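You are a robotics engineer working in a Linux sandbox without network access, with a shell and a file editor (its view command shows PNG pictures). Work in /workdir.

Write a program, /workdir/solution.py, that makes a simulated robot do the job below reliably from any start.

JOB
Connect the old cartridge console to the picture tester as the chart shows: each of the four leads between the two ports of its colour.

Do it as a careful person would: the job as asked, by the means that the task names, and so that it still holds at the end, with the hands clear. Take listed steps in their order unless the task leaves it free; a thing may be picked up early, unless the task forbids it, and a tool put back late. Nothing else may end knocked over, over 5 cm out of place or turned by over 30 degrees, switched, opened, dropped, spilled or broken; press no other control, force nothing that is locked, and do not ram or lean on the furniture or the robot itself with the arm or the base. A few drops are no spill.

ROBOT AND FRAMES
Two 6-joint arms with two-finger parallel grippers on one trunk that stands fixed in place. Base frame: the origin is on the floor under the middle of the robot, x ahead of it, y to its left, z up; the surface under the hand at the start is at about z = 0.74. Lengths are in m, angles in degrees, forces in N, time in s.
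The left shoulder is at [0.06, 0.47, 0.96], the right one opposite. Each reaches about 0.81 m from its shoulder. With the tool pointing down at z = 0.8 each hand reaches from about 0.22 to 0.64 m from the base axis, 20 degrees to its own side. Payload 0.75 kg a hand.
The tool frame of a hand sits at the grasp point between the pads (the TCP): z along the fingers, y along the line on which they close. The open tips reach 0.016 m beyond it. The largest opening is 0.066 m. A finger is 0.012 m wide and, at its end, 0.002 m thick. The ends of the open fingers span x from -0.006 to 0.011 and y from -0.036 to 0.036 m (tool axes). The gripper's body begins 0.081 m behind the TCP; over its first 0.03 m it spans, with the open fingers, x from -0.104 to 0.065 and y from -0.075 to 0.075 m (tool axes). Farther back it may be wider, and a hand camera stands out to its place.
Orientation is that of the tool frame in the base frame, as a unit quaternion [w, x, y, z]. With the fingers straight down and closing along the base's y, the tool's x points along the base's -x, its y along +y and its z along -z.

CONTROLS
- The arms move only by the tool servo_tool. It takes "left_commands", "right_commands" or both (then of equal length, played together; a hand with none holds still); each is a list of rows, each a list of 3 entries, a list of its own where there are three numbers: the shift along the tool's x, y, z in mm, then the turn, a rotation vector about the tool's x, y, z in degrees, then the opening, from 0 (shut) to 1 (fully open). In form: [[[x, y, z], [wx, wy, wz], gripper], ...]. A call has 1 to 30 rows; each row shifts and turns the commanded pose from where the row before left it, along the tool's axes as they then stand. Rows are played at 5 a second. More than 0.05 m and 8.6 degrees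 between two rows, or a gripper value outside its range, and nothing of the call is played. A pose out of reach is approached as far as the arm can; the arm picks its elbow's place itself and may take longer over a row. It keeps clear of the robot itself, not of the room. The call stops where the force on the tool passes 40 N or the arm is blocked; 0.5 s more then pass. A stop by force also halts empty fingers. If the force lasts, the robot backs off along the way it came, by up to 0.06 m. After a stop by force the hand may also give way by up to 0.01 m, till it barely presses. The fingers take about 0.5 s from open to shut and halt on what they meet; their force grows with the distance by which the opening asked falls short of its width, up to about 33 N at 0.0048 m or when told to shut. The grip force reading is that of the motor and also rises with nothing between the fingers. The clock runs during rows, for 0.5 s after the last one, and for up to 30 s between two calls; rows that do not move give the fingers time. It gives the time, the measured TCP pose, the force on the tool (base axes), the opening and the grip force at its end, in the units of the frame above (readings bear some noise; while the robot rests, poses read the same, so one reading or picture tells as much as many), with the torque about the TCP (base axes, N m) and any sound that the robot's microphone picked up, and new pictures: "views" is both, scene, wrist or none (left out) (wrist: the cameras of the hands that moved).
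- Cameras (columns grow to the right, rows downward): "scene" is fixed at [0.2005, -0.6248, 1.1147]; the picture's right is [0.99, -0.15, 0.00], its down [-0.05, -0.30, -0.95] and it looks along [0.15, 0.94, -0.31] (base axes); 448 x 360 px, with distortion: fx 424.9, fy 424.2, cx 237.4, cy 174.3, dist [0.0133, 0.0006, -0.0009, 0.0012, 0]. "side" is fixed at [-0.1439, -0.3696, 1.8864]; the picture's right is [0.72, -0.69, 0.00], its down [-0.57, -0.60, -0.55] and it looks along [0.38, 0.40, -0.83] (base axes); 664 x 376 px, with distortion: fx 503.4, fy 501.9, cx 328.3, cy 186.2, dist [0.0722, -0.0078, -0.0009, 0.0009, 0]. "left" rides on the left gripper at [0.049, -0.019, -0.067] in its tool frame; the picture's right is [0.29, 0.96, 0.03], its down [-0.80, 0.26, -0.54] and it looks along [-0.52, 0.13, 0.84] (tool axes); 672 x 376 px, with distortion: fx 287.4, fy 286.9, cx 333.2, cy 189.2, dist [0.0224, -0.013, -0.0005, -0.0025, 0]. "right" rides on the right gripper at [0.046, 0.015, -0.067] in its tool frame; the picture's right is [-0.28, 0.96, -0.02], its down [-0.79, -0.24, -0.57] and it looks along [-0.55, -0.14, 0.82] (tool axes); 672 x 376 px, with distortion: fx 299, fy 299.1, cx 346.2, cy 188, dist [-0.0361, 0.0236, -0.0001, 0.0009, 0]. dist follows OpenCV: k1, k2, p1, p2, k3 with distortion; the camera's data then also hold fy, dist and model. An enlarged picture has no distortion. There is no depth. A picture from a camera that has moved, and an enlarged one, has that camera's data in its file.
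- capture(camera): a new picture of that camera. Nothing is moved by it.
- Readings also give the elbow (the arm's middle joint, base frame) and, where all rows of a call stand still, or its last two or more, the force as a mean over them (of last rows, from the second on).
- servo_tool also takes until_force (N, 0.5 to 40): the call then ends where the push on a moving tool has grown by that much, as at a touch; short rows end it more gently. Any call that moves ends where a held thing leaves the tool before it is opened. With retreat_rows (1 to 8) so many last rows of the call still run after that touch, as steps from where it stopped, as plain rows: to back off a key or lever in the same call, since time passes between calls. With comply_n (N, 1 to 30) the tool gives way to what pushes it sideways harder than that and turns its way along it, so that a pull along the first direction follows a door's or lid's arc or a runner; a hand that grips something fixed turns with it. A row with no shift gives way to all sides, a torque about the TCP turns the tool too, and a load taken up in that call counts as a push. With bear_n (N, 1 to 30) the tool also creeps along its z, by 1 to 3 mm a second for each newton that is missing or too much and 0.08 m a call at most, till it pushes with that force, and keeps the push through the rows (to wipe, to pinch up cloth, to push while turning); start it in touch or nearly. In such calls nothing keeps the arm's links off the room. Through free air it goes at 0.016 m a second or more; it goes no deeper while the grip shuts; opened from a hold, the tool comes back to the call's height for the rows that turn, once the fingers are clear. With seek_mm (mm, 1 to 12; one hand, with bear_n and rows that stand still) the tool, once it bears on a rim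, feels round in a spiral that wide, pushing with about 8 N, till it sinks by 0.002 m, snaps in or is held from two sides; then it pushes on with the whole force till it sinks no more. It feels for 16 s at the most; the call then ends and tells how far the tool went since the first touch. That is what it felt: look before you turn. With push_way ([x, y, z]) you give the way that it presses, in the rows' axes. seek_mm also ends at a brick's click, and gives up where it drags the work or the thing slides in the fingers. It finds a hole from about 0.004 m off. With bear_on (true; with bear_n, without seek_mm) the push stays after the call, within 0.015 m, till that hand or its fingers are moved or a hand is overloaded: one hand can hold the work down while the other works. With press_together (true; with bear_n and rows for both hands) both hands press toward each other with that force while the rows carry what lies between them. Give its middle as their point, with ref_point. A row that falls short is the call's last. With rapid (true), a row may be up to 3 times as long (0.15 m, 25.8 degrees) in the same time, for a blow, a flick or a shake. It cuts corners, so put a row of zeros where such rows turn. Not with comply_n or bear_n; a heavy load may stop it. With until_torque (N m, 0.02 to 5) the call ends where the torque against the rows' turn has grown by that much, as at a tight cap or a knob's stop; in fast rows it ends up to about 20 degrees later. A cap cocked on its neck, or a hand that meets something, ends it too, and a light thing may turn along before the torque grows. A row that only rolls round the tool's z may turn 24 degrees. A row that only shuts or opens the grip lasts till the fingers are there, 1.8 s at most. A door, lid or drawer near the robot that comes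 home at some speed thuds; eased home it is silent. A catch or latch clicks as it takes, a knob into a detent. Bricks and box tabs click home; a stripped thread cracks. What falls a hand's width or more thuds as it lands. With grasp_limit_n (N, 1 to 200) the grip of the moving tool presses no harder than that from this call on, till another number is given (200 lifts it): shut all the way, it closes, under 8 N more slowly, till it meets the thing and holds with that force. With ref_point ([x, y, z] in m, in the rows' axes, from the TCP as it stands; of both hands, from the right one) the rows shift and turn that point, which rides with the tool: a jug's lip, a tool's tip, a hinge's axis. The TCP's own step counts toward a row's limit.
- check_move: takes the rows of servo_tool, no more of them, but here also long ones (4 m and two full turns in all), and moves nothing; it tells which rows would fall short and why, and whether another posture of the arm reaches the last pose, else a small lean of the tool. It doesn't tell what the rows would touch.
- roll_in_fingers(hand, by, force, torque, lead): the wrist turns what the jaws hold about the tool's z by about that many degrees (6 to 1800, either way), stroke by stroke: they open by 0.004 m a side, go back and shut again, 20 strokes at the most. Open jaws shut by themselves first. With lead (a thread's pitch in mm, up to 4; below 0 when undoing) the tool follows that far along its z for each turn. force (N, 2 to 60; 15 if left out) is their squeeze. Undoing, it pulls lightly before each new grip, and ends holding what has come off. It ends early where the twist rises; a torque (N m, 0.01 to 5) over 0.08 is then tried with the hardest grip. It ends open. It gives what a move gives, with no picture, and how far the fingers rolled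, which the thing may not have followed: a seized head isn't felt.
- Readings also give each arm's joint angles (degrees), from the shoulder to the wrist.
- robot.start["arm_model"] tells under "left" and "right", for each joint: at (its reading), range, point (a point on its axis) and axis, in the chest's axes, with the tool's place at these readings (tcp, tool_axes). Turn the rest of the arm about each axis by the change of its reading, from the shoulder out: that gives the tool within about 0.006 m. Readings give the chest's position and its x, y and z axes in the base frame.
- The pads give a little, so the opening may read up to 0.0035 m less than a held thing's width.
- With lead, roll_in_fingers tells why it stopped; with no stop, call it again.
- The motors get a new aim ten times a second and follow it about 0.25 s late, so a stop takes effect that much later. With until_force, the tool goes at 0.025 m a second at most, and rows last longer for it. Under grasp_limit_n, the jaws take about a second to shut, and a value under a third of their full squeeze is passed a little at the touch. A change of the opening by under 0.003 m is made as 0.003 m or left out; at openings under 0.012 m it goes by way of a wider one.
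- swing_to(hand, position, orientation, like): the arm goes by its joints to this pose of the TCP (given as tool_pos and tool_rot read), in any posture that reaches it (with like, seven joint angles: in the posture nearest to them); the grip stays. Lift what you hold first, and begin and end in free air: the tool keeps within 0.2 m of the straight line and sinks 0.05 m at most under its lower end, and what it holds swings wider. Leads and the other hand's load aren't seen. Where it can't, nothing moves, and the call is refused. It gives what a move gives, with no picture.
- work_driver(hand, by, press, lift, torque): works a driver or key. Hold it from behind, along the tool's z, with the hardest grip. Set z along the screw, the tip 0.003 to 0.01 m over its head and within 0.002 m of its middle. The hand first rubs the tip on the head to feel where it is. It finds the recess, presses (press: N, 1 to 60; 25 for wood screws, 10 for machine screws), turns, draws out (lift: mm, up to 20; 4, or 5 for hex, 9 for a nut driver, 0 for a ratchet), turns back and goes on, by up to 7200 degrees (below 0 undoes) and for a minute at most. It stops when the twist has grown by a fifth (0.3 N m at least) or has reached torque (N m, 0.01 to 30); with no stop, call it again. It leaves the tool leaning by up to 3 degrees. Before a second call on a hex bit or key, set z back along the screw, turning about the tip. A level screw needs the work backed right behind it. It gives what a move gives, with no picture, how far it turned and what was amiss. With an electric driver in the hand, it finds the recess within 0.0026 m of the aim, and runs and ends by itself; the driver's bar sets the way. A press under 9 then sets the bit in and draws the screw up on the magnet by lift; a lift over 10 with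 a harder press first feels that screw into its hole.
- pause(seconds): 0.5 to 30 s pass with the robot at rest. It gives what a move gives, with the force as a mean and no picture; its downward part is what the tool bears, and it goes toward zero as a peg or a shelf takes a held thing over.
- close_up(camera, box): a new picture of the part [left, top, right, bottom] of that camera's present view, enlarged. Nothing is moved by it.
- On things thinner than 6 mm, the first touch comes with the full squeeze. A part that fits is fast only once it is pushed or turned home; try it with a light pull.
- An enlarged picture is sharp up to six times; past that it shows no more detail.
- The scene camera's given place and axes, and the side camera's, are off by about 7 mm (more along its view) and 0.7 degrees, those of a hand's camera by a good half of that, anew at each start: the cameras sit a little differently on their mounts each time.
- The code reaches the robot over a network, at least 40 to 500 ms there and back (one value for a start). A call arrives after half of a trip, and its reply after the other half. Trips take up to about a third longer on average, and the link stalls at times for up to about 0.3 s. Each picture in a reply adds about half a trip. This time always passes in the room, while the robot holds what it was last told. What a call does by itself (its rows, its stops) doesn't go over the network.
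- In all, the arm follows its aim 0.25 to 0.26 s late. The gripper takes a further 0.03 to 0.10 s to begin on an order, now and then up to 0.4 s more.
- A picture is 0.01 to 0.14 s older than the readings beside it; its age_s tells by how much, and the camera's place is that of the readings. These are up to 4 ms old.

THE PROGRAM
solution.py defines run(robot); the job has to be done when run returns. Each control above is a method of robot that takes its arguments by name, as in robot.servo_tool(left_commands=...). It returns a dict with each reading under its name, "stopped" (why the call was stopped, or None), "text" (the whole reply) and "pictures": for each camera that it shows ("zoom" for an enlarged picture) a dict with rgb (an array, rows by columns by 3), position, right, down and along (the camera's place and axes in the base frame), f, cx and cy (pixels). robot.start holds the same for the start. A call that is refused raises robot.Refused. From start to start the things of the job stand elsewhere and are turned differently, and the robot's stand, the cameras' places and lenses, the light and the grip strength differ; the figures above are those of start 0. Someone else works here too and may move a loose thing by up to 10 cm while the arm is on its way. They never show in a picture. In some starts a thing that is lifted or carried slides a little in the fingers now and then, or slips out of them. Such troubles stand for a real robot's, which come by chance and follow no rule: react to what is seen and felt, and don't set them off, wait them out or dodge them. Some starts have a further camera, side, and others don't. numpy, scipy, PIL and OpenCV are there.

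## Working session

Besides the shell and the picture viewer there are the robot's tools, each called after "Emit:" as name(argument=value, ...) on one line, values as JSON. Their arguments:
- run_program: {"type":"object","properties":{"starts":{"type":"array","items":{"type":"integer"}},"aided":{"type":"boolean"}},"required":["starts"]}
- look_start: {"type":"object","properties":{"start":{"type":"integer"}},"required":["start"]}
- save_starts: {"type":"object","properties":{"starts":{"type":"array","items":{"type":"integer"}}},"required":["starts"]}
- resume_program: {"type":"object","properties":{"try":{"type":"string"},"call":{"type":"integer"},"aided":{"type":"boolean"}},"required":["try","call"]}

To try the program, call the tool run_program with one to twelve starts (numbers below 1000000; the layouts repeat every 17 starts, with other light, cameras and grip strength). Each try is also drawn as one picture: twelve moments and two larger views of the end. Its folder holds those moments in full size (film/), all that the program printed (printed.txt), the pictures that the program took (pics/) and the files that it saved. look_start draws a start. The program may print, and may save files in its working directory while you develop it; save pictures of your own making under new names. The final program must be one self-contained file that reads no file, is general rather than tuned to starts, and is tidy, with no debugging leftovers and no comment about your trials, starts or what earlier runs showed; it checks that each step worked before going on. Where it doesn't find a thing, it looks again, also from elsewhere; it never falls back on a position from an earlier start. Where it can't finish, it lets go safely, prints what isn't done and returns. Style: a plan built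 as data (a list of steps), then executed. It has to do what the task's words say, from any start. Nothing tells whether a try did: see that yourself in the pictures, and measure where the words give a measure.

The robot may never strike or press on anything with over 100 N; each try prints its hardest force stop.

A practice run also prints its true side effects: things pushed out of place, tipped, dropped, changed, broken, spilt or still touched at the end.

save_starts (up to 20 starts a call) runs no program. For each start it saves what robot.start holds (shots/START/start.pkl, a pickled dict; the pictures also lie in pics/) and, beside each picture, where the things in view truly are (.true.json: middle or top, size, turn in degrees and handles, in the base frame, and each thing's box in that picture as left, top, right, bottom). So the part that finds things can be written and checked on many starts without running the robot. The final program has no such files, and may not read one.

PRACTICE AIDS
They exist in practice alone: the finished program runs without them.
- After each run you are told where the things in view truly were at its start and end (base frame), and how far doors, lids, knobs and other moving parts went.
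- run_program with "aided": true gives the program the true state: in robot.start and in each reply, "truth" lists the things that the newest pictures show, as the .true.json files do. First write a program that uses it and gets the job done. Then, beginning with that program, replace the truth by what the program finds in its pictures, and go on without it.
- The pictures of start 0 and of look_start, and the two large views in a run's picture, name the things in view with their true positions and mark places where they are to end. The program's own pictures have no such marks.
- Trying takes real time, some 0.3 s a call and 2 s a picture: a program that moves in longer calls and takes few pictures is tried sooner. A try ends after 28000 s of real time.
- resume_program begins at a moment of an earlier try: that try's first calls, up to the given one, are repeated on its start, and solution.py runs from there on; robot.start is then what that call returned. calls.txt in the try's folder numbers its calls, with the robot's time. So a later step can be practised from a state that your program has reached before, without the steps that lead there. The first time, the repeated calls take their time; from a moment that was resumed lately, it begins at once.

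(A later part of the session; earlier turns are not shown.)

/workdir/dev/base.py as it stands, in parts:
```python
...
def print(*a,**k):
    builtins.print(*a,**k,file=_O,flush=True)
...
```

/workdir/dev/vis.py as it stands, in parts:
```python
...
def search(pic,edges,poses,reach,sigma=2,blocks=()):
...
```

```bash
cd /workdir && ls . src dev && cat src/a_head.py src/b_vision.py
```

```text
.:
an1.py
an10.py
an11.py
an2.py
an3.py
an4.py
an5.py
an6.py
an7.py
an8.py
an8b.py
an9.py
dev
dump.py
mont.py
pics
runs
shots
solution.py
src
start0
v

dev:
base.py
e1.py
e10.py
e11.py
e12.py
e13.py
e14.py
e2.py
e3.py
e4.py
e5.py
e6.py
e7.py
e8.py
e9.py
vis.py

src:
a_head.py
b_vision.py
d_hand.py
dv.py
spy.py
"""Connect the cartridge console to the picture tester with the four coloured leads.

The right hand serves the tester and the left hand the console. A hand measures fingertips, plug
and port with its own camera, so the errors of the arm's readings cancel out.
Lengths are in metres unless multiplied by MM.
"""
from collections import namedtuple
from itertools import combinations, product

import cv2
import numpy as np
from scipy.spatial.transform import Rotation

MM = 1e-3
X, Y, Z = np.eye(3)

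HAND_FOR = {"tester": "right", "console": "left"}
# Ports along each front panel, in mm to the left of its middle.
PORTS = {"tester": {"white": 72, "red": 32, "yellow": -14, "black": -72},
         "console": {"black": 70, "yellow": 10, "white": -30, "red": -70}}
RING, RING_INSIDE, HOLE, BLACK_RING = 8.52 * MM, 5.38 * MM, 4.68 * MM, 9.02 * MM
PORT_HEIGHT = 35 * MM
# Mixes of R, G and B in which each colour is brighter than its surroundings.
CHANNEL = {"red": (1, -1, 0), "yellow": (.5, .5, -1), "white": (.1, .3, .6), "black": (-.4, -.4, -.2)}

# A plug's frame lies at its shoulder, with x along the metal barrel.
Shape = namedtuple("Shape", "radius barrel")
SHAPES = dict.fromkeys(CHANNEL, Shape(6.03 * MM, 7.85 * MM)) | {"black": Shape(5.5 * MM, 10 * MM)}

SURFACE = 0.74       # rough height of the table, good enough to aim a camera
TILT = 35            # lean of the hand over a plug, at which its camera sees the port
TRAVEL_HEIGHT = 0.86


class Setback(Exception):
    """A step did not work out and may be tried again."""


# ---------------------------------------------------------------- geometry

def unit(v):
    return v / np.linalg.norm(v, axis=-1, keepdims=True)


def rotation(vector):
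    return cv2.Rodrigues(np.array(vector, float))[0]


def turn(axis, degrees):
    return rotation(axis * np.radians(degrees))


def rotation_vector(R):
    return Rotation.from_matrix(R).as_rotvec()


def angle_about(axis, a, b):
    """The turn about axis, in radians, that carries direction a to direction b."""
    return np.arctan2(axis @ np.cross(a, b), a @ b - (a @ axis) * (b @ axis))


class Pose:
    """A frame: its origin p and its axes, the columns of R."""

    def __init__(self, p=(0, 0, 0), R=np.eye(3)):
        self.p, self.R = np.array(p, float), R

    def __matmul__(self, other):
        return Pose(self.at(other.p), self.R @ other.R)

    def at(self, points):
        return self.p + np.asarray(points) @ self.R.T

    def local(self, points):
        return (np.asarray(points) - self.p) @ self.R

    def inverse(self):
        return Pose(-self.p @ self.R, self.R.T)

    def moved(self, shift, spin=(0, 0, 0)):
        return Pose(self.p + shift, rotation(spin) @ self.R)

    def way_to(self, other):
        return np.r_[other.p - self.p, rotation_vector(other.R @ self.R.T)]

    def level(self):
        """The upright frame with the same origin and heading."""
        return Pose(self.p, rotation(Z * angle_about(Z, X, self.R[:, 0])))


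class Chain:
    """Kinematics of one arm, with the elbow up and the wrist bent the positive way."""

    JOINTS = [0, 1, 3, 4, 5, 6]

    def __init__(self, model, chest):
        self.home = np.radians(model["at"])[self.JOINTS]
        self.limits = np.radians(model["range"])[self.JOINTS]
        self.axes = unit(np.array(model["axis"], float)[self.JOINTS])
        self.points = np.array(model["point"])[self.JOINTS] + chest
        self.tool = Pose(model["tcp"] + chest, rotation(rotation_vector(np.transpose(model["tool_axes"]))))
        self.zero = self.posture(np.zeros(6))

    def posture(self, q):
        """The tool's pose, the joints' axes and a point on each."""
        link, axes, points = Pose(), [], []
        for axis, point, angle in zip(self.axes, self.points, q - self.home):
            axes.append(link.R @ axis)
            points.append(link.at(point))
            R = rotation(axis * angle)
            link = link @ Pose(point - R @ point, R)
        return link @ self.tool, np.array(axes), np.array(points)

    def pose(self, q):
        return self.posture(q)[0]

    def jacobian(self, q, point):
        """Shift and turn of a point of the tool for each radian of each joint."""
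        tool, axes, points = self.posture(q)
        return np.c_[np.cross(axes, tool.at(point) - points), axes].T

    def joints(self, pose):
        """Joint angles for a pose; beyond reach, those of the stretched arm."""
        tool, axes, (base, shoulder, elbow, _, wrist, _) = self.zero
        goal = pose.at(tool.local(wrist))
        q = np.zeros(6)
        q[0] = angle_about(axes[0], wrist - base, goal - base)
        span = rotation(-axes[0] * q[0]) @ (goal - base) + base - shoulder
        upper, fore = elbow - shoulder, wrist - elbow
        bend = (span @ span - upper @ upper - fore @ fore) / (2 * np.linalg.norm(upper) * np.linalg.norm(fore))
        q[2] = np.arccos(np.clip(bend, -1, 1)) - angle_about(axes[2], upper, fore)
        q[1] = angle_about(axes[1], upper + rotation(axes[2] * q[2]) @ fore, span)
        rest = pose.R @ tool.R.T
        for axis, angle in zip(axes[:3], q):
            rest = rotation(-axis * angle) @ rest
        q[4] = np.arccos(np.clip(axes[5] @ rest @ axes[5], -1, 1))
        q[3] = angle_about(axes[3], rotation(axes[4] * q[4]) @ axes[5], rest @ axes[5])
        rest = rotation(-axes[4] * q[4]) @ rotation(-axes[3] * q[3]) @ rest
        q[5] = angle_about(axes[5], axes[4], rest @ axes[4])
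        return q

    def leeway(self, pose):
        """Degrees left to the nearest joint limit, straight elbow or straight wrist."""
        q = self.joints(pose)
        lowest = np.maximum(self.limits[:, 0], np.radians([-180, -180, 25, -180, 8, -180]))
        return np.degrees(min(*(q - lowest), *(self.limits[:, 1] - q)))


# Corners of the gripper in the tool frame: fingers, rail, camera and the bracket opposite it.
GRIPPER = MM * np.array([*product((-6, 6), (-15, 15), (16,)), *product((-17, 17), (-26, 26), (-15,)),
                         *product((-27, 27), (-38, 38), (-45,)),
                         *product((-30, 30), (-76, -50, -25, 0, 25, 50, 76), (-67, -95)),
                         *product((45, 69), (-30, 30), (-64,)), *product((-65, -102), (-25, 25), (-92,)),
                         *product((-114,), (-25, 25), (-114,))])
ROBOT_PLATE = np.array([[-1, -1, 0], [0.18, 1, 0.838]])
# A device and the chart behind it, in the frame of the device's panel.
DEVICE_BOX = np.array([[0, -0.11, -0.1], [0.3, 0.11, 0.052]])


def box_distance(points, box):
    """Distance of each point from a box, negative inside it."""
    beyond = np.maximum(box[0] - points, points - box[1])
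    return np.linalg.norm(np.maximum(beyond, 0), axis=-1) + np.minimum(beyond.max(-1), 0)


def grip_pose(colour, tilt, roll=0, flip=0):
    """The tool's pose in the frame of a plug that it takes from the table."""
    R = turn(Y, -tilt) @ turn(X, 180) @ turn(Z, flip)
    corners = MM * np.array([[-6, 0, 16], [6, 0, 16]]) @ R.T
    behind = 8.5 * MM if tilt > 25 else 5 * MM
    place = [-behind - corners[:, 0].max(), 0, -SHAPES[colour].radius - corners[:, 2].min()]
    return Pose(R=turn(X, roll)) @ Pose(place, R)


# ---------------------------------------------------------------- fitting outlines to pictures

Edge = namedtuple("Edge", "colour points along outward")
Fit = namedtuple("Fit", "pose share count")


class Picture:
    """An undistorted picture, with the camera's place corrected by mount (camera axes)."""

    def __init__(self, shot, mount):
        self.rgb = shot["rgb"].astype(np.float32)
        self.size = np.array(self.rgb.shape[1::-1])
        self.f, self.centre = shot["f"], np.array([shot["cx"], shot["cy"]])
        R = rotation(rotation_vector(np.c_[shot["right"], shot["down"], shot["along"]]))
        self.camera = Pose(shot["position"] + R @ mount, R)
        self.gradients = {}

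    def project(self, points):
        local = self.camera.local(points)
        return local[..., :2] / np.maximum(local[..., 2:], MM) * self.f + self.centre

    def on_level(self, pixels, height):
        """Where the rays through these pixels meet a level plane."""
        flat = (pixels - self.centre) / self.f
        rays = flat @ self.camera.R.T[:2] + self.camera.R[:, 2]
        return self.camera.p + rays * (height - self.camera.p[2]) / np.minimum(rays[..., 2:], -0.05)

    def inside(self, pixels, margin=3):
        return ((pixels > margin) & (pixels < self.size - 1 - margin)).all(-1)

    def gradient(self, colour, blur):
        """The gradient of a colour's channel, in units of the picture's noise."""
        if (colour, blur) not in self.gradients:
            smooth = cv2.GaussianBlur(self.rgb @ np.float32(CHANNEL[colour]), (0, 0), blur)
            slope = np.dstack(np.gradient(smooth)[::-1])
            self.gradients[colour, blur] = slope / (3 * np.median(np.linalg.norm(slope, axis=2)) + 0.01)
        return self.gradients[colour, blur]

    def direction(self, colour, blur):
        """The gradient's direction, fading out where there is no edge."""
        slope = self.gradient(colour, blur)
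        return slope / np.sqrt(1 + np.sum(slope ** 2, 2, keepdims=True))

    def trace(self, edge):
        """An edge's pixels and its outward normals there."""
        pixels = self.project(edge.points)
        normals = unit(self.project(edge.points + edge.along * 1e-4) - pixels)[..., ::-1] * (1, -1)
        outward = self.project(edge.points + edge.outward * 1e-4) - pixels
        return pixels, normals * np.sign(np.sum(normals * outward, -1, keepdims=True))


def sample(image, pixels, interpolation=cv2.INTER_LINEAR):
    return cv2.remap(image, pixels.astype(np.float32), None, interpolation)
```

```bash
cd /workdir && cat src/d_hand.py src/dv.py src/spy.py dev/e14.py
```

```text
# ---------------------------------------------------------------- moving a hand

def raised(pose):
    """The pose, lifted if need be till the gripper clears the devices and the robot's plate."""
    return pose.moved(Z * max(0, TRAVEL_HEIGHT - pose.at(GRIPPER)[:, 2].min()))


class Hand:
    """One arm with its gripper and camera. aim is the commanded pose, pose the measured one."""

    STIFFNESS = np.array([64, 240, 250, 62, 110, 8])                # N m / rad
    PLAY = np.radians([0.15, 0.55, 0.35, 0.2, 0.2, 0.2])            # lag of a joint from friction

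    def __init__(self, robot, side):
        self.robot, self.side = robot, side
        self.outward = 1 if side == "left" else -1
        self.chain = Chain(robot.start["arm_model"][side], np.array(robot.start["chest position"]))
        self.frame = np.array(robot.start["pictures"][side]["rgb"].shape[1::-1])
        self.mount = np.zeros(3)
        self.opening = 1.0
        self.sounds = []
        self.lag = np.zeros(6)
        self.read(robot.start)
        self.aim = self.pose

    def read(self, reply):
        w, *xyz = reply[self.side + "_tool_rot"]
        self.pose = Pose(reply[self.side + "_tool_pos"], Rotation.from_quat([*xyz, w]).as_matrix())
        self.q = np.radians(reply[self.side + "_joint angles"])[Chain.JOINTS]
        self.force = np.array(reply[self.side + "_contact_force"])
        self.width = reply[self.side + "_gripper_width"]
        if reply.get("heard"):
            self.sounds.append(str(reply["heard"]))

    def heard(self, sound):
        return any(sound in text for text in self.sounds)

    def play(self, poses):
        """Pass through the poses, one row each."""
        for first in range(0, len(poses), 30):
            rows = []
            for pose in poses[first:first + 30]:
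                step = self.aim.inverse() @ pose
                shift, spin = np.round(step.p / MM, 1), np.round(np.degrees(rotation_vector(step.R)), 2)
                rows.append([shift.tolist(), spin.tolist(), self.opening])
                before = self.chain.joints(self.aim)
                self.aim = self.aim @ Pose(shift * MM, rotation(np.radians(spin)))
                self.lag = np.clip(self.lag + self.chain.joints(self.aim) - before, -self.PLAY, self.PLAY)
            reply = self.robot.servo_tool(**{self.side + "_commands": rows})
            self.read(reply)
            if reply["stopped"] or "out of reach" in reply["text"]:
                self.aim = self.pose
                raise Setback(f"the {self.side} arm stopped: {reply['stopped'] or 'out of reach'}")

    def glide(self, goal, pace=0.025, rest=0):
        way = self.aim.way_to(goal)
        count = int(max(np.linalg.norm(way[:3]) / pace, np.linalg.norm(way[3:]) / 0.12)) + 1
        self.play([self.aim.moved(*np.split(way * (i + 1) / count, 2)) for i in range(count)] + [goal] * rest)

    def travel(self, goal):
        """Go up, across and down."""
        if raised(self.aim).p[2] > self.aim.p[2] + 0.005:
            self.glide(raised(self.aim))
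        end = self.chain.joints(raised(goal))
        for q in np.linspace(self.q, end, int(np.abs(end - self.q)[:5].max() / 0.6) + 2)[1:]:
            pose = raised(self.chain.pose(q))
            *xyz, w = Rotation.from_matrix(pose.R).as_quat().tolist()
            reply = self.robot.swing_to(hand=self.side, position=pose.p.tolist(), orientation=[w, *xyz],
                                        like=np.insert(np.degrees(q), 2, 0).tolist())
            self.lag = np.clip(q - self.q, -self.PLAY, self.PLAY)
            self.read(reply)
            self.aim = self.pose if reply["stopped"] else pose
            if reply["stopped"]:
                raise Setback(f"the {self.side} arm stopped: {reply['stopped']}")
        if self.aim.p[2] > goal.p[2] + 0.002:
            self.glide(goal)

    def nudge(self, point, way, pace=0.025):
        """Shift and turn a point of the tool by a little, taking up the joints' play."""
        q = self.chain.joints(self.aim)
        weights = np.repeat([1 / (0.15 * MM), 1 / np.radians(0.7)], 3)
        J = self.chain.jacobian(q, point) * weights[:, None]
        step = np.linalg.solve(J.T @ J + np.diag(0.02 / self.PLAY ** 2), J.T @ (way * weights))
        step += (np.sign(step) * self.PLAY - self.lag) * np.minimum(1, np.abs(step) / np.radians(0.1))
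        self.glide(self.aim.moved(*np.split(self.chain.pose(q).way_to(self.chain.pose(q + step)), 2)), pace)

    def settle(self, goal, part=Pose(), within=2 * MM, tries=5):
        """Bring a part of the tool to the goal by the readings; within may differ along the goal's axes."""
        for _ in range(tries):
            way = (self.pose @ part).way_to(goal)
            if np.linalg.norm(way[:3] @ goal.R / within) < 1 and np.linalg.norm(way[3:]) < np.radians(1.5):
                return
            self.nudge(part.p, way)

    def grip(self, opening):
        self.opening = opening
        self.play([self.aim])

    def look(self, box=None):
        box = [0, 0, *self.frame] if box is None else box
        reply = self.robot.close_up(camera=self.side, box=[int(value) for value in box])
        return Picture(reply["pictures"]["zoom"], self.mount)

    def park(self):
        self.travel(Pose([0.34, 0.52 * self.outward, 0.98], facing(90 * self.outward, 0)))


def facing(heading, tilt):
    """The tool's axes with its camera side toward the heading and its fingers tilted that way."""
    return turn(Z, heading) @ turn(Y, -tilt) @ turn(X, 180)


import json,glob,pickle,sys
import numpy as np
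np.set_printoptions(precision=4, suppress=True, linewidth=200)
def truth(s):
    T={}
    for f in glob.glob(f'/workdir/shots/{s}/pics/*.true.json'):
        d=json.load(open(f));d=d if isinstance(d,list) else d.get('things',d)
        for t in d: T[t['name'],tuple(t['centre'])]=t
    return list(T.values())
def true_face(T,dev):
    d=[t for t in T if dev in t['name']][0];R=turn(Z,d['yaw']+90);c=np.array(d['centre']);c[2]=d['foot_top_z'][0]+0.035
    return Pose(c-R[:,0]*d['size'][1]/2,R)
def true_plug(T,col,dev):
    t=sorted([t for t in T if t['name']==col+' plug'],key=lambda t:t['centre'][1])[0 if dev=='tester' else -1]
    R=turn(Z,(t['yaw']+90)%180-(180 if dev=='tester' else 0));return Pose(t['centre']+R[:,0]*.016,R)

import builtins,traceback,time
_O=open('out.txt','w');LOG=[];TAG=['']
def say(*a): builtins.print(*a,file=_O,flush=True)
class Spy:
    def __init__(s,r): s.r=r;s.start=r.start;s.Refused=r.Refused;s.truth=r.start.get('truth');s.n=0;s.t=0
    def __getattr__(s,name):
        def call(**k):
            res=getattr(s.r,name)(**k);s.n+=1;s.t=res.get('t',s.t);s.truth=res.get('truth',s.truth)
            LOG.append(dict(name=name,args=k,res=res,tag=TAG[0],n=s.n));return res
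        return call
    def dump(s): pickle.dump(dict(start=s.start,log=LOG),open('log.pkl','wb'))
def run(robot):
  robot=Spy(robot)
  try:
    H={d:Hand(robot,h) for d,h in HAND_FOR.items()};T=robot.truth
    for h in H.values(): h.park()
    for dev,h in H.items():
        h.travel(Pose([.28,.03+.16*h.outward,.94],facing(0,48)));TAG[0]=f'face {dev}';h.look()
        F=true_face(T,dev);h.travel(F@Pose([-.09,0,.1],facing(0,45)));TAG[0]=f'near {dev}';h.look()
        T=T+[t for t in robot.truth if t not in T]
        h.travel(Pose([.33,.03+.28*h.outward,1.02],facing(90*h.outward,30)));TAG[0]=f'survey {dev}';h.look()
        T=T+[t for t in robot.truth if t not in T]
        for c in PORTS[dev]:
            pl=true_plug(T,c,dev);tilt=0 if c in('white',) else 35
            g=(pl@grip_pose(c,tilt)).moved(Z*.075)
            if h.chain.leeway(g)<5 or box_distance(g.at(GRIPPER),ROBOT_PLATE).min()<.005: say('skip',c,dev);continue
            if c in('white','black'):
                h.travel(Pose(pl.p+[-.03*(c=='white'),0,.19],facing(90*h.outward,20)));TAG[0]=f'high {dev} {c}';h.look()
            h.travel(g);TAG[0]=f'hover {dev} {c}';pic=h.look()
            if c in('black','red'):
                x,y=np.clip(pic.project(pl.at([-.016,0,0])),[170,95],[500,280]);TAG[0]=f'zoom {dev} {c}';h.look((x-168,y-94,x+168,y+94))
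        h.park()
  except Exception: say(traceback.format_exc())
  finally: robot.dump()
```

```bash
cd /workdir && cat dev/vis.py; cat dev/e10.py
```

```text
from collections import namedtuple
from scipy.ndimage import map_coordinates
MM=1e-3
Pose=namedtuple('Pose','p R')
def unit(v): return v/np.linalg.norm(v,axis=-1,keepdims=True)
CHANNEL={'red':(1,-1,0),'yellow':(.5,.5,-1),'white':(.1,.3,.6),'black':(-.4,-.4,-.2)}
PORTS={'tester':{'white':70,'red':30,'yellow':-16,'black':-74},'console':{'black':72,'yellow':12,'white':-28,'red':-68}}
G=dict(ro=8.52,ri=5.38,rb=9.02,body=6.03,barrel=7.85,barrel_black=9.7)
class Picture:
    def __init__(s,d):
        s.rgb=d['rgb'].astype(np.float32);s.f=d['f'];s.c=np.array([d['cx'],d['cy']])
        s.pose=Pose(np.array(d['position']),Rot.from_matrix(np.c_[d['right'],d['down'],d['along']]).as_matrix());s.cache={}
        s.size=np.array(s.rgb.shape[1::-1])
    def project(s,P): return P[...,:2]/np.maximum(P[...,2:],1e-3)*s.f+s.c
    def inside(s,xy,m=3): return ((xy>m)&(xy<s.size-1-m)).all(-1)
    def slopes(s,colour,sigma):
        if (colour,sigma) not in s.cache:
            v=cv2.GaussianBlur(s.rgb@np.float32(CHANNEL[colour]),(0,0),sigma)
            g=np.stack(np.gradient(v)[::-1]);m=np.hypot(*g);floor=3*np.median(m)
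            s.cache[colour,sigma]=g/floor,g/np.hypot(m,floor)
        return s.cache[colour,sigma]
def hidden(P,a,b,r):
    ray=unit(P)[:,None];S=np.linspace(a,b,24)[None]
    return np.linalg.norm(np.cross(ray,S),axis=-1).min(1)<r
def face_edges(ports,G=G):
    t=np.linspace(0,2*np.pi,48,endpoint=False);o=np.c_[0*t,np.cos(t),np.sin(t)];tg=np.c_[0*t,-np.sin(t),np.cos(t)]
    def edges(pose):
        out=[];O=o@pose.R.T;T=tg@pose.R.T
        for c,u in ports.items():
            m=pose.p+pose.R[:,1]*u*MM
            if c=='black': out.append((c,m+O*G['rb']*MM,T,O))
            else: out.append((c,np.r_[m+O*G['ro']*MM,m+O[::2]*(4.68 if c=='white' else G['ri'])*MM],np.r_[T,T[::2]],np.r_[O,-O[::2]]))
        return out
    return edges
def plug_edges(colour,length,G=G):
    s=np.linspace(1.5,length,20)[:,None]*MM;t=np.radians(np.linspace(-60,60,17))[:,None]
    def edges(pose):
        x=pose.R[:,0];v=-pose.p+x*(pose.p@x);d=np.linalg.norm(v);v=v/d;w=np.cross(x,v);r=G['body']*MM
        P=[];T=[];O=[]
        for sg in(1,-1):
            o=sg*w*np.sqrt(1-(r/d)**2)+v*r/d
            P.append(pose.p-s*x+r*o);T.append(0*s+x);O.append(0*s+o)
        P.append(pose.p+(r-0.4*MM)*(np.cos(t)*v+np.sin(t)*w));T.append(np.cos(t)*w-np.sin(t)*v);O.append(0*t+x)
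        return [(colour,np.vstack(P),np.vstack(T),np.vstack(O))]
    return edges
def outline(pic,P,T,O):
    xy=pic.project(P);t=unit(pic.project(P+T*1e-4)-xy);n=np.c_[t[:,1],-t[:,0]]
    return xy,n*np.sign(np.sum(n*(pic.project(P+O*1e-4)-xy),1))[:,None]
def score_map(pic,colour,xy,n,reach,sigma):
    pad=2*reach+2;U=np.pad(pic.slopes(colour,sigma)[1],((0,0),(pad,pad),(pad,pad)));S=np.zeros((2*reach+1,)*2,np.float32)
    ok=pic.inside(xy,-reach)
    for (x,y),(a,b) in zip(np.rint(xy[ok]).astype(int)+pad-reach,n[ok]):
        w=U[:,y:y+2*reach+1,x:x+2*reach+1];S-=a*w[0]+b*w[1]
    return S
def search(pic,edges,poses,reach,sigma=2,blocks=()):
    best=(-1e9,None)
    for pose in poses:
        S=0;N=0;Z=[]
        for c,P,T,O in edges(pose):
            xy,n=outline(pic,P,T,O);S=S+score_map(pic,c,xy,n,reach,sigma);N+=len(xy);Z.append(P[:,2])
        y,x=np.unravel_index(S.argmax(),S.shape)
        if S[y,x]/N>best[0]: best=S[y,x]/N,Pose(pose.p+np.array([x-reach,y-reach,0])*np.concatenate(Z).mean()/pic.f,pose.R)
    return best
def moved(pose,x): return Pose(pose.p+x[:3],cv2.Rodrigues(np.array(x[3:6]))[0]@pose.R)
def find_edges(pic,colour,xy,n,reach,sigma):
    s=np.arange(-reach-.5,reach+.51,.5);q=xy[:,None]+s[None,:,None]*n[:,None];g=pic.slopes(colour,sigma)[0]
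    gx,gy=(cv2.remap(k,q[...,0].astype(np.float32),q[...,1].astype(np.float32),cv2.INTER_CUBIC) for k in g)
    v=-(gx*n[:,:1]+gy*n[:,1:]);pk=(v[:,1:-1]>=v[:,:-2])&(v[:,1:-1]>v[:,2:])&(v>0.85*np.hypot(gx,gy))[:,1:-1]
    sc=v[:,1:-1]*pk*np.exp(-.5*(s[1:-1]/reach)**2);j=sc.argmax(1)+1;i=np.arange(len(v))
    a,b,c=v[i,j-1],v[i,j],v[i,j+1];off=s[j]+.25*(a-c)/np.minimum(a-2*b+c,-1e-6)
    w=np.clip(b-.6,0,1)*(sc.max(1)>0)*pic.inside(xy)
    return xy+np.where(w>0,off,0)[:,None]*n,w
def refine(pic,edges,pose,prior,sd,blocks=(),steps=((6,2),(4,1.5),(2.5,1),(2,1))):
    for reach,sigma in steps:
        Q=[];N=[];W=[];V=[]
        for c,P,T,O in edges(pose):
            xy,n=outline(pic,P,T,O);q,w=find_edges(pic,c,xy,n,reach,sigma);v=pic.inside(xy)
            for b in blocks: v&=~hidden(P,*b(pose))
            Q.append(q);N.append(n);W.append(w*v);V.append(v)
        Q,N,W,V=map(np.concatenate,(Q,N,W,V))
        def res(p): return np.r_[np.sum((pic.project(np.vstack([e[1] for e in edges(p)]))-Q)*N,1),np.r_[p.p-prior.p,rv(p.R@prior.R.T)]/sd]
        for it in range(4):
            r=res(pose);J=np.array([(res(moved(pose,d))-r)/1e-6 for d in np.eye(6)*1e-6]).T
            w=np.r_[W/(1+(r[:-6]/(reach/(1+it)))**2)**2,np.ones(6)];H=J.T@(J*w[:,None])
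            pose=moved(pose,-np.linalg.solve(H,J.T@(r*w)))
    r=res(pose)[:-6];good=(W>0.3)&(abs(r)<1)
    return pose,dict(frac=good.sum()/max(1,V.sum()),n=good.sum(),rms=np.sqrt(np.mean(r[good]**2)) if good.any() else 9,Q=Q,N=N,good=good,V=V,cov=np.linalg.inv(H))
def draw(pic,items):
    im=cv2.cvtColor(pic.rgb.astype(np.uint8),cv2.COLOR_RGB2BGR)
    for edges,pose,info in items:
        xy=pic.project(np.vstack([e[1] for e in edges(pose)]))
        for (x,y),g,v in zip(xy,info['good'],info['V']):
            if v: cv2.circle(im,(int(x*16),int(y*16)),12,(0,255,0) if g else (255,0,255),-1,cv2.LINE_AA,4)
    return im
def rel(a,b): return Pose(a.R.T@(b.p-a.p),a.R.T@b.R)
def comp(a,b): return Pose(a.p+a.R@b.p,a.R@b.R)
def variants(pose,pivot,scales,turns):
    ax=unit(pivot);return [Pose(pivot*k+rot(ax*np.radians(t))@(pose.p-pivot),rot(ax*np.radians(t))@pose.R) for k in scales for t in turns]
def fit_face(pic,dev,guess,blocks=(),wide=True,sdr=0.1):
    ed=face_edges(PORTS[dev]);z=guess.p[2]
    if wide: sc,p=search(pic,ed,variants(guess,guess.p,np.arange(.82,1.2,.03),np.arange(-6,6.1,1.5)),int(0.025*pic.f/z),2)
    else: sc,p=search(pic,ed,[guess],int(0.003*pic.f/z),2)
    p,i=refine(pic,ed,p,guess,np.r_[.03,.03,.03,sdr,sdr,sdr],blocks);i['score']=sc;return ed,p,i
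def fit_plug(pic,col,guess,length,wide=True):
    ed=plug_edges(col,length);z=guess.p[2]
    if wide: sc,p=search(pic,ed,variants(guess,guess.p,np.arange(.88,1.13,.04),np.arange(-6,6.1,3)),int(0.012*pic.f/z),2)
    else: sc,p=search(pic,ed,[guess],int(0.002*pic.f/z),2)
    p,i=refine(pic,ed,p,guess,np.r_[.03,.03,.03,.1,.1,.1]);i['score']=sc;return ed,p,i
def true_face(truth,dev):
    d=[t for t in truth if dev in t['name']][0];R=eul('z',d['yaw']+90);c=np.array(d['centre']);c[2]=d['foot_top_z'][0]+0.0335
    return Pose(c-R[:,0]*d['size'][1]/2,R)
def tool(res,h): return Pose(np.array(res[h+'_tool_pos']),qmat(res[h+'_tool_rot']))
def held_nominal(tilt):
    R=ori(0,tilt).T;return Pose(np.array([.002,0,.01])+R[:,0]*.014,R)
def plug(a,col):
    return min([t for t in a.last['truth'] if t['name']==col+' plug'],key=lambda t:t['centre'][1])
def resume(robot,run,call,h='right'):
    D=pickle.load(open(f'/workdir/runs/{run}/log.pkl','rb'));a=Arm(robot,h,D['start'])
    l=[l for l in D['log'][:call] if 'cp' in l and l['h']==h][-1];a.cp,a.cR,a.cq=l['cp'],l['cR'],l['cq'];a.g=0;return a
K=np.array([71,130,170,70,100,5.])
def run(robot):
  try:
    a=resume(robot,'012_start1',54);col='yellow'
    F=true_face(a.last['truth'],'tester');Rz=F.R;port=F.p+Rz@[0,PORTS['tester'][col]*MM,0]
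    S=dict(fw=F,pl=None)
    def look(tag,box=(200,20,470,172),wide=False):
        pic=Picture(a.zoom(box,tag=tag));pl=S['pl']
        b=fit_plug(pic,col,pl or rel(pic.pose,comp(Pose(*a.pose()),held_nominal(35))),9,wide);pl=S['pl']=b[1]
        f=fit_face(pic,'tester',rel(pic.pose,S['fw']),[lambda p:(pl.p+pl.R[:,0]*.005,pl.p-pl.R[:,0]*.02,.0062)],wide);S['fw']=comp(pic.pose,f[1])
        r=rel(f[1],pl);tip=r.p+r.R[:,0]*G['barrel']*MM-[0,PORTS['tester'][col]*MM,0];l=a.last
        print(tag,l['t'],'tip',(tip*1000).round(2),'ang',np.degrees(r.R[1:,0]).round(1),'face',(S['fw'].p*1000).round(1),'read',(a.pose()[0]*1000).round(1),'F',l['right_contact_force'],l['right_ft_torque'],'dq',np.degrees(a.q()-a.cq).round(1),'true',(Rz.T@(plug(a,col)['centre']-port)*1000).round(0),round(f[2]['frac'],2),round(b[2]['frac'],2))
        return tip,r.R[:,0]
    look('first',(0,0,672,376),True);look('z')
    J=a.k.fk(a.cq,True)[2];x=S['fw'].R@[1,0,-.3];arm=a.pose()[1]@[.002,0,.01]
    d=J.T@np.r_[x,np.cross(arm,x)]/K;q=a.cq.copy();print(np.degrees(d*10),J@d*10)
    for f in [4,8,12,16,16,16,16,16,16,16,16,16,18,20,22,24,26,28,14,0,-4,-8,-12,-16,-20,-24]:
        a.joints([q+d*f]*(10 if f==16 else 1));look('push %d'%f)
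        if len(a.last['text'])>830: print(a.last['text'])
  finally: dump(robot)
```

```bash
cd /workdir && cat mont.py; cat > sheet.py <<'EOF'
import sys,pickle,glob,re,cv2,numpy as np
# usage: sheet.py out cols width tagregex runglob...
out,cols,w,rx=sys.argv[1],int(sys.argv[2]),int(sys.argv[3]),sys.argv[4]
ims=[]
for g in sys.argv[5:]:
  for d in sorted(glob.glob('runs/'+g)):
    for l in pickle.load(open(d+'/log.pkl','rb'))['log']:
        if l['name']=='close_up' and re.search(rx,l['tag']+' #%d'%l['n']):
            im=cv2.cvtColor(l['res']['pictures']['zoom']['rgb'],cv2.COLOR_RGB2BGR);im=cv2.resize(im,(w,w*378//672),interpolation=cv2.INTER_AREA)
            cv2.putText(im,d.split('start')[1]+' '+l['tag']+' #%d'%l['n'],(3,12),0,.4,(0,255,0),1);ims.append(im)
while len(ims)%cols: ims.append(ims[0]*0)
cv2.imwrite('v/'+out,np.vstack([np.hstack(ims[i:i+cols]) for i in range(0,len(ims),cols)]))
print(len(ims))
EOF
cat runs/019_*/out.txt; python3 sheet.py a.png 4 480 '^(face|near)' '019_*'; python3 sheet.py b.png 4 480 '^(survey)' '019_*'
```

```text
import sys,cv2,numpy as np
def mont(files,cols,out,w=None):
    ims=[cv2.imread(f) if isinstance(f,str) else f for f in files]
    if w: ims=[cv2.resize(i,(w,int(i.shape[0]*w/i.shape[1])),interpolation=cv2.INTER_AREA if w<i.shape[1] else cv2.INTER_CUBIC) for i in ims]
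    H=max(i.shape[0] for i in ims);W=max(i.shape[1] for i in ims)
    rows=(len(ims)+cols-1)//cols
    M=np.zeros((rows*H,cols*W,3),np.uint8)
    for k,i in enumerate(ims):
        M[k//cols*H:k//cols*H+i.shape[0],k%cols*W:k%cols*W+i.shape[1]]=i
        if isinstance(files[k],str): cv2.putText(M,'/'.join(files[k].replace('/pics','').split('/')[-2:]),(k%cols*W+4,k//cols*H+14),0,0.45,(0,255,0),1)
    cv2.imwrite(out,M)
if __name__=='__main__':
    mont(sys.argv[4:],int(sys.argv[2]),sys.argv[1],int(sys.argv[3]) or None)
skip red tester
24
12
```

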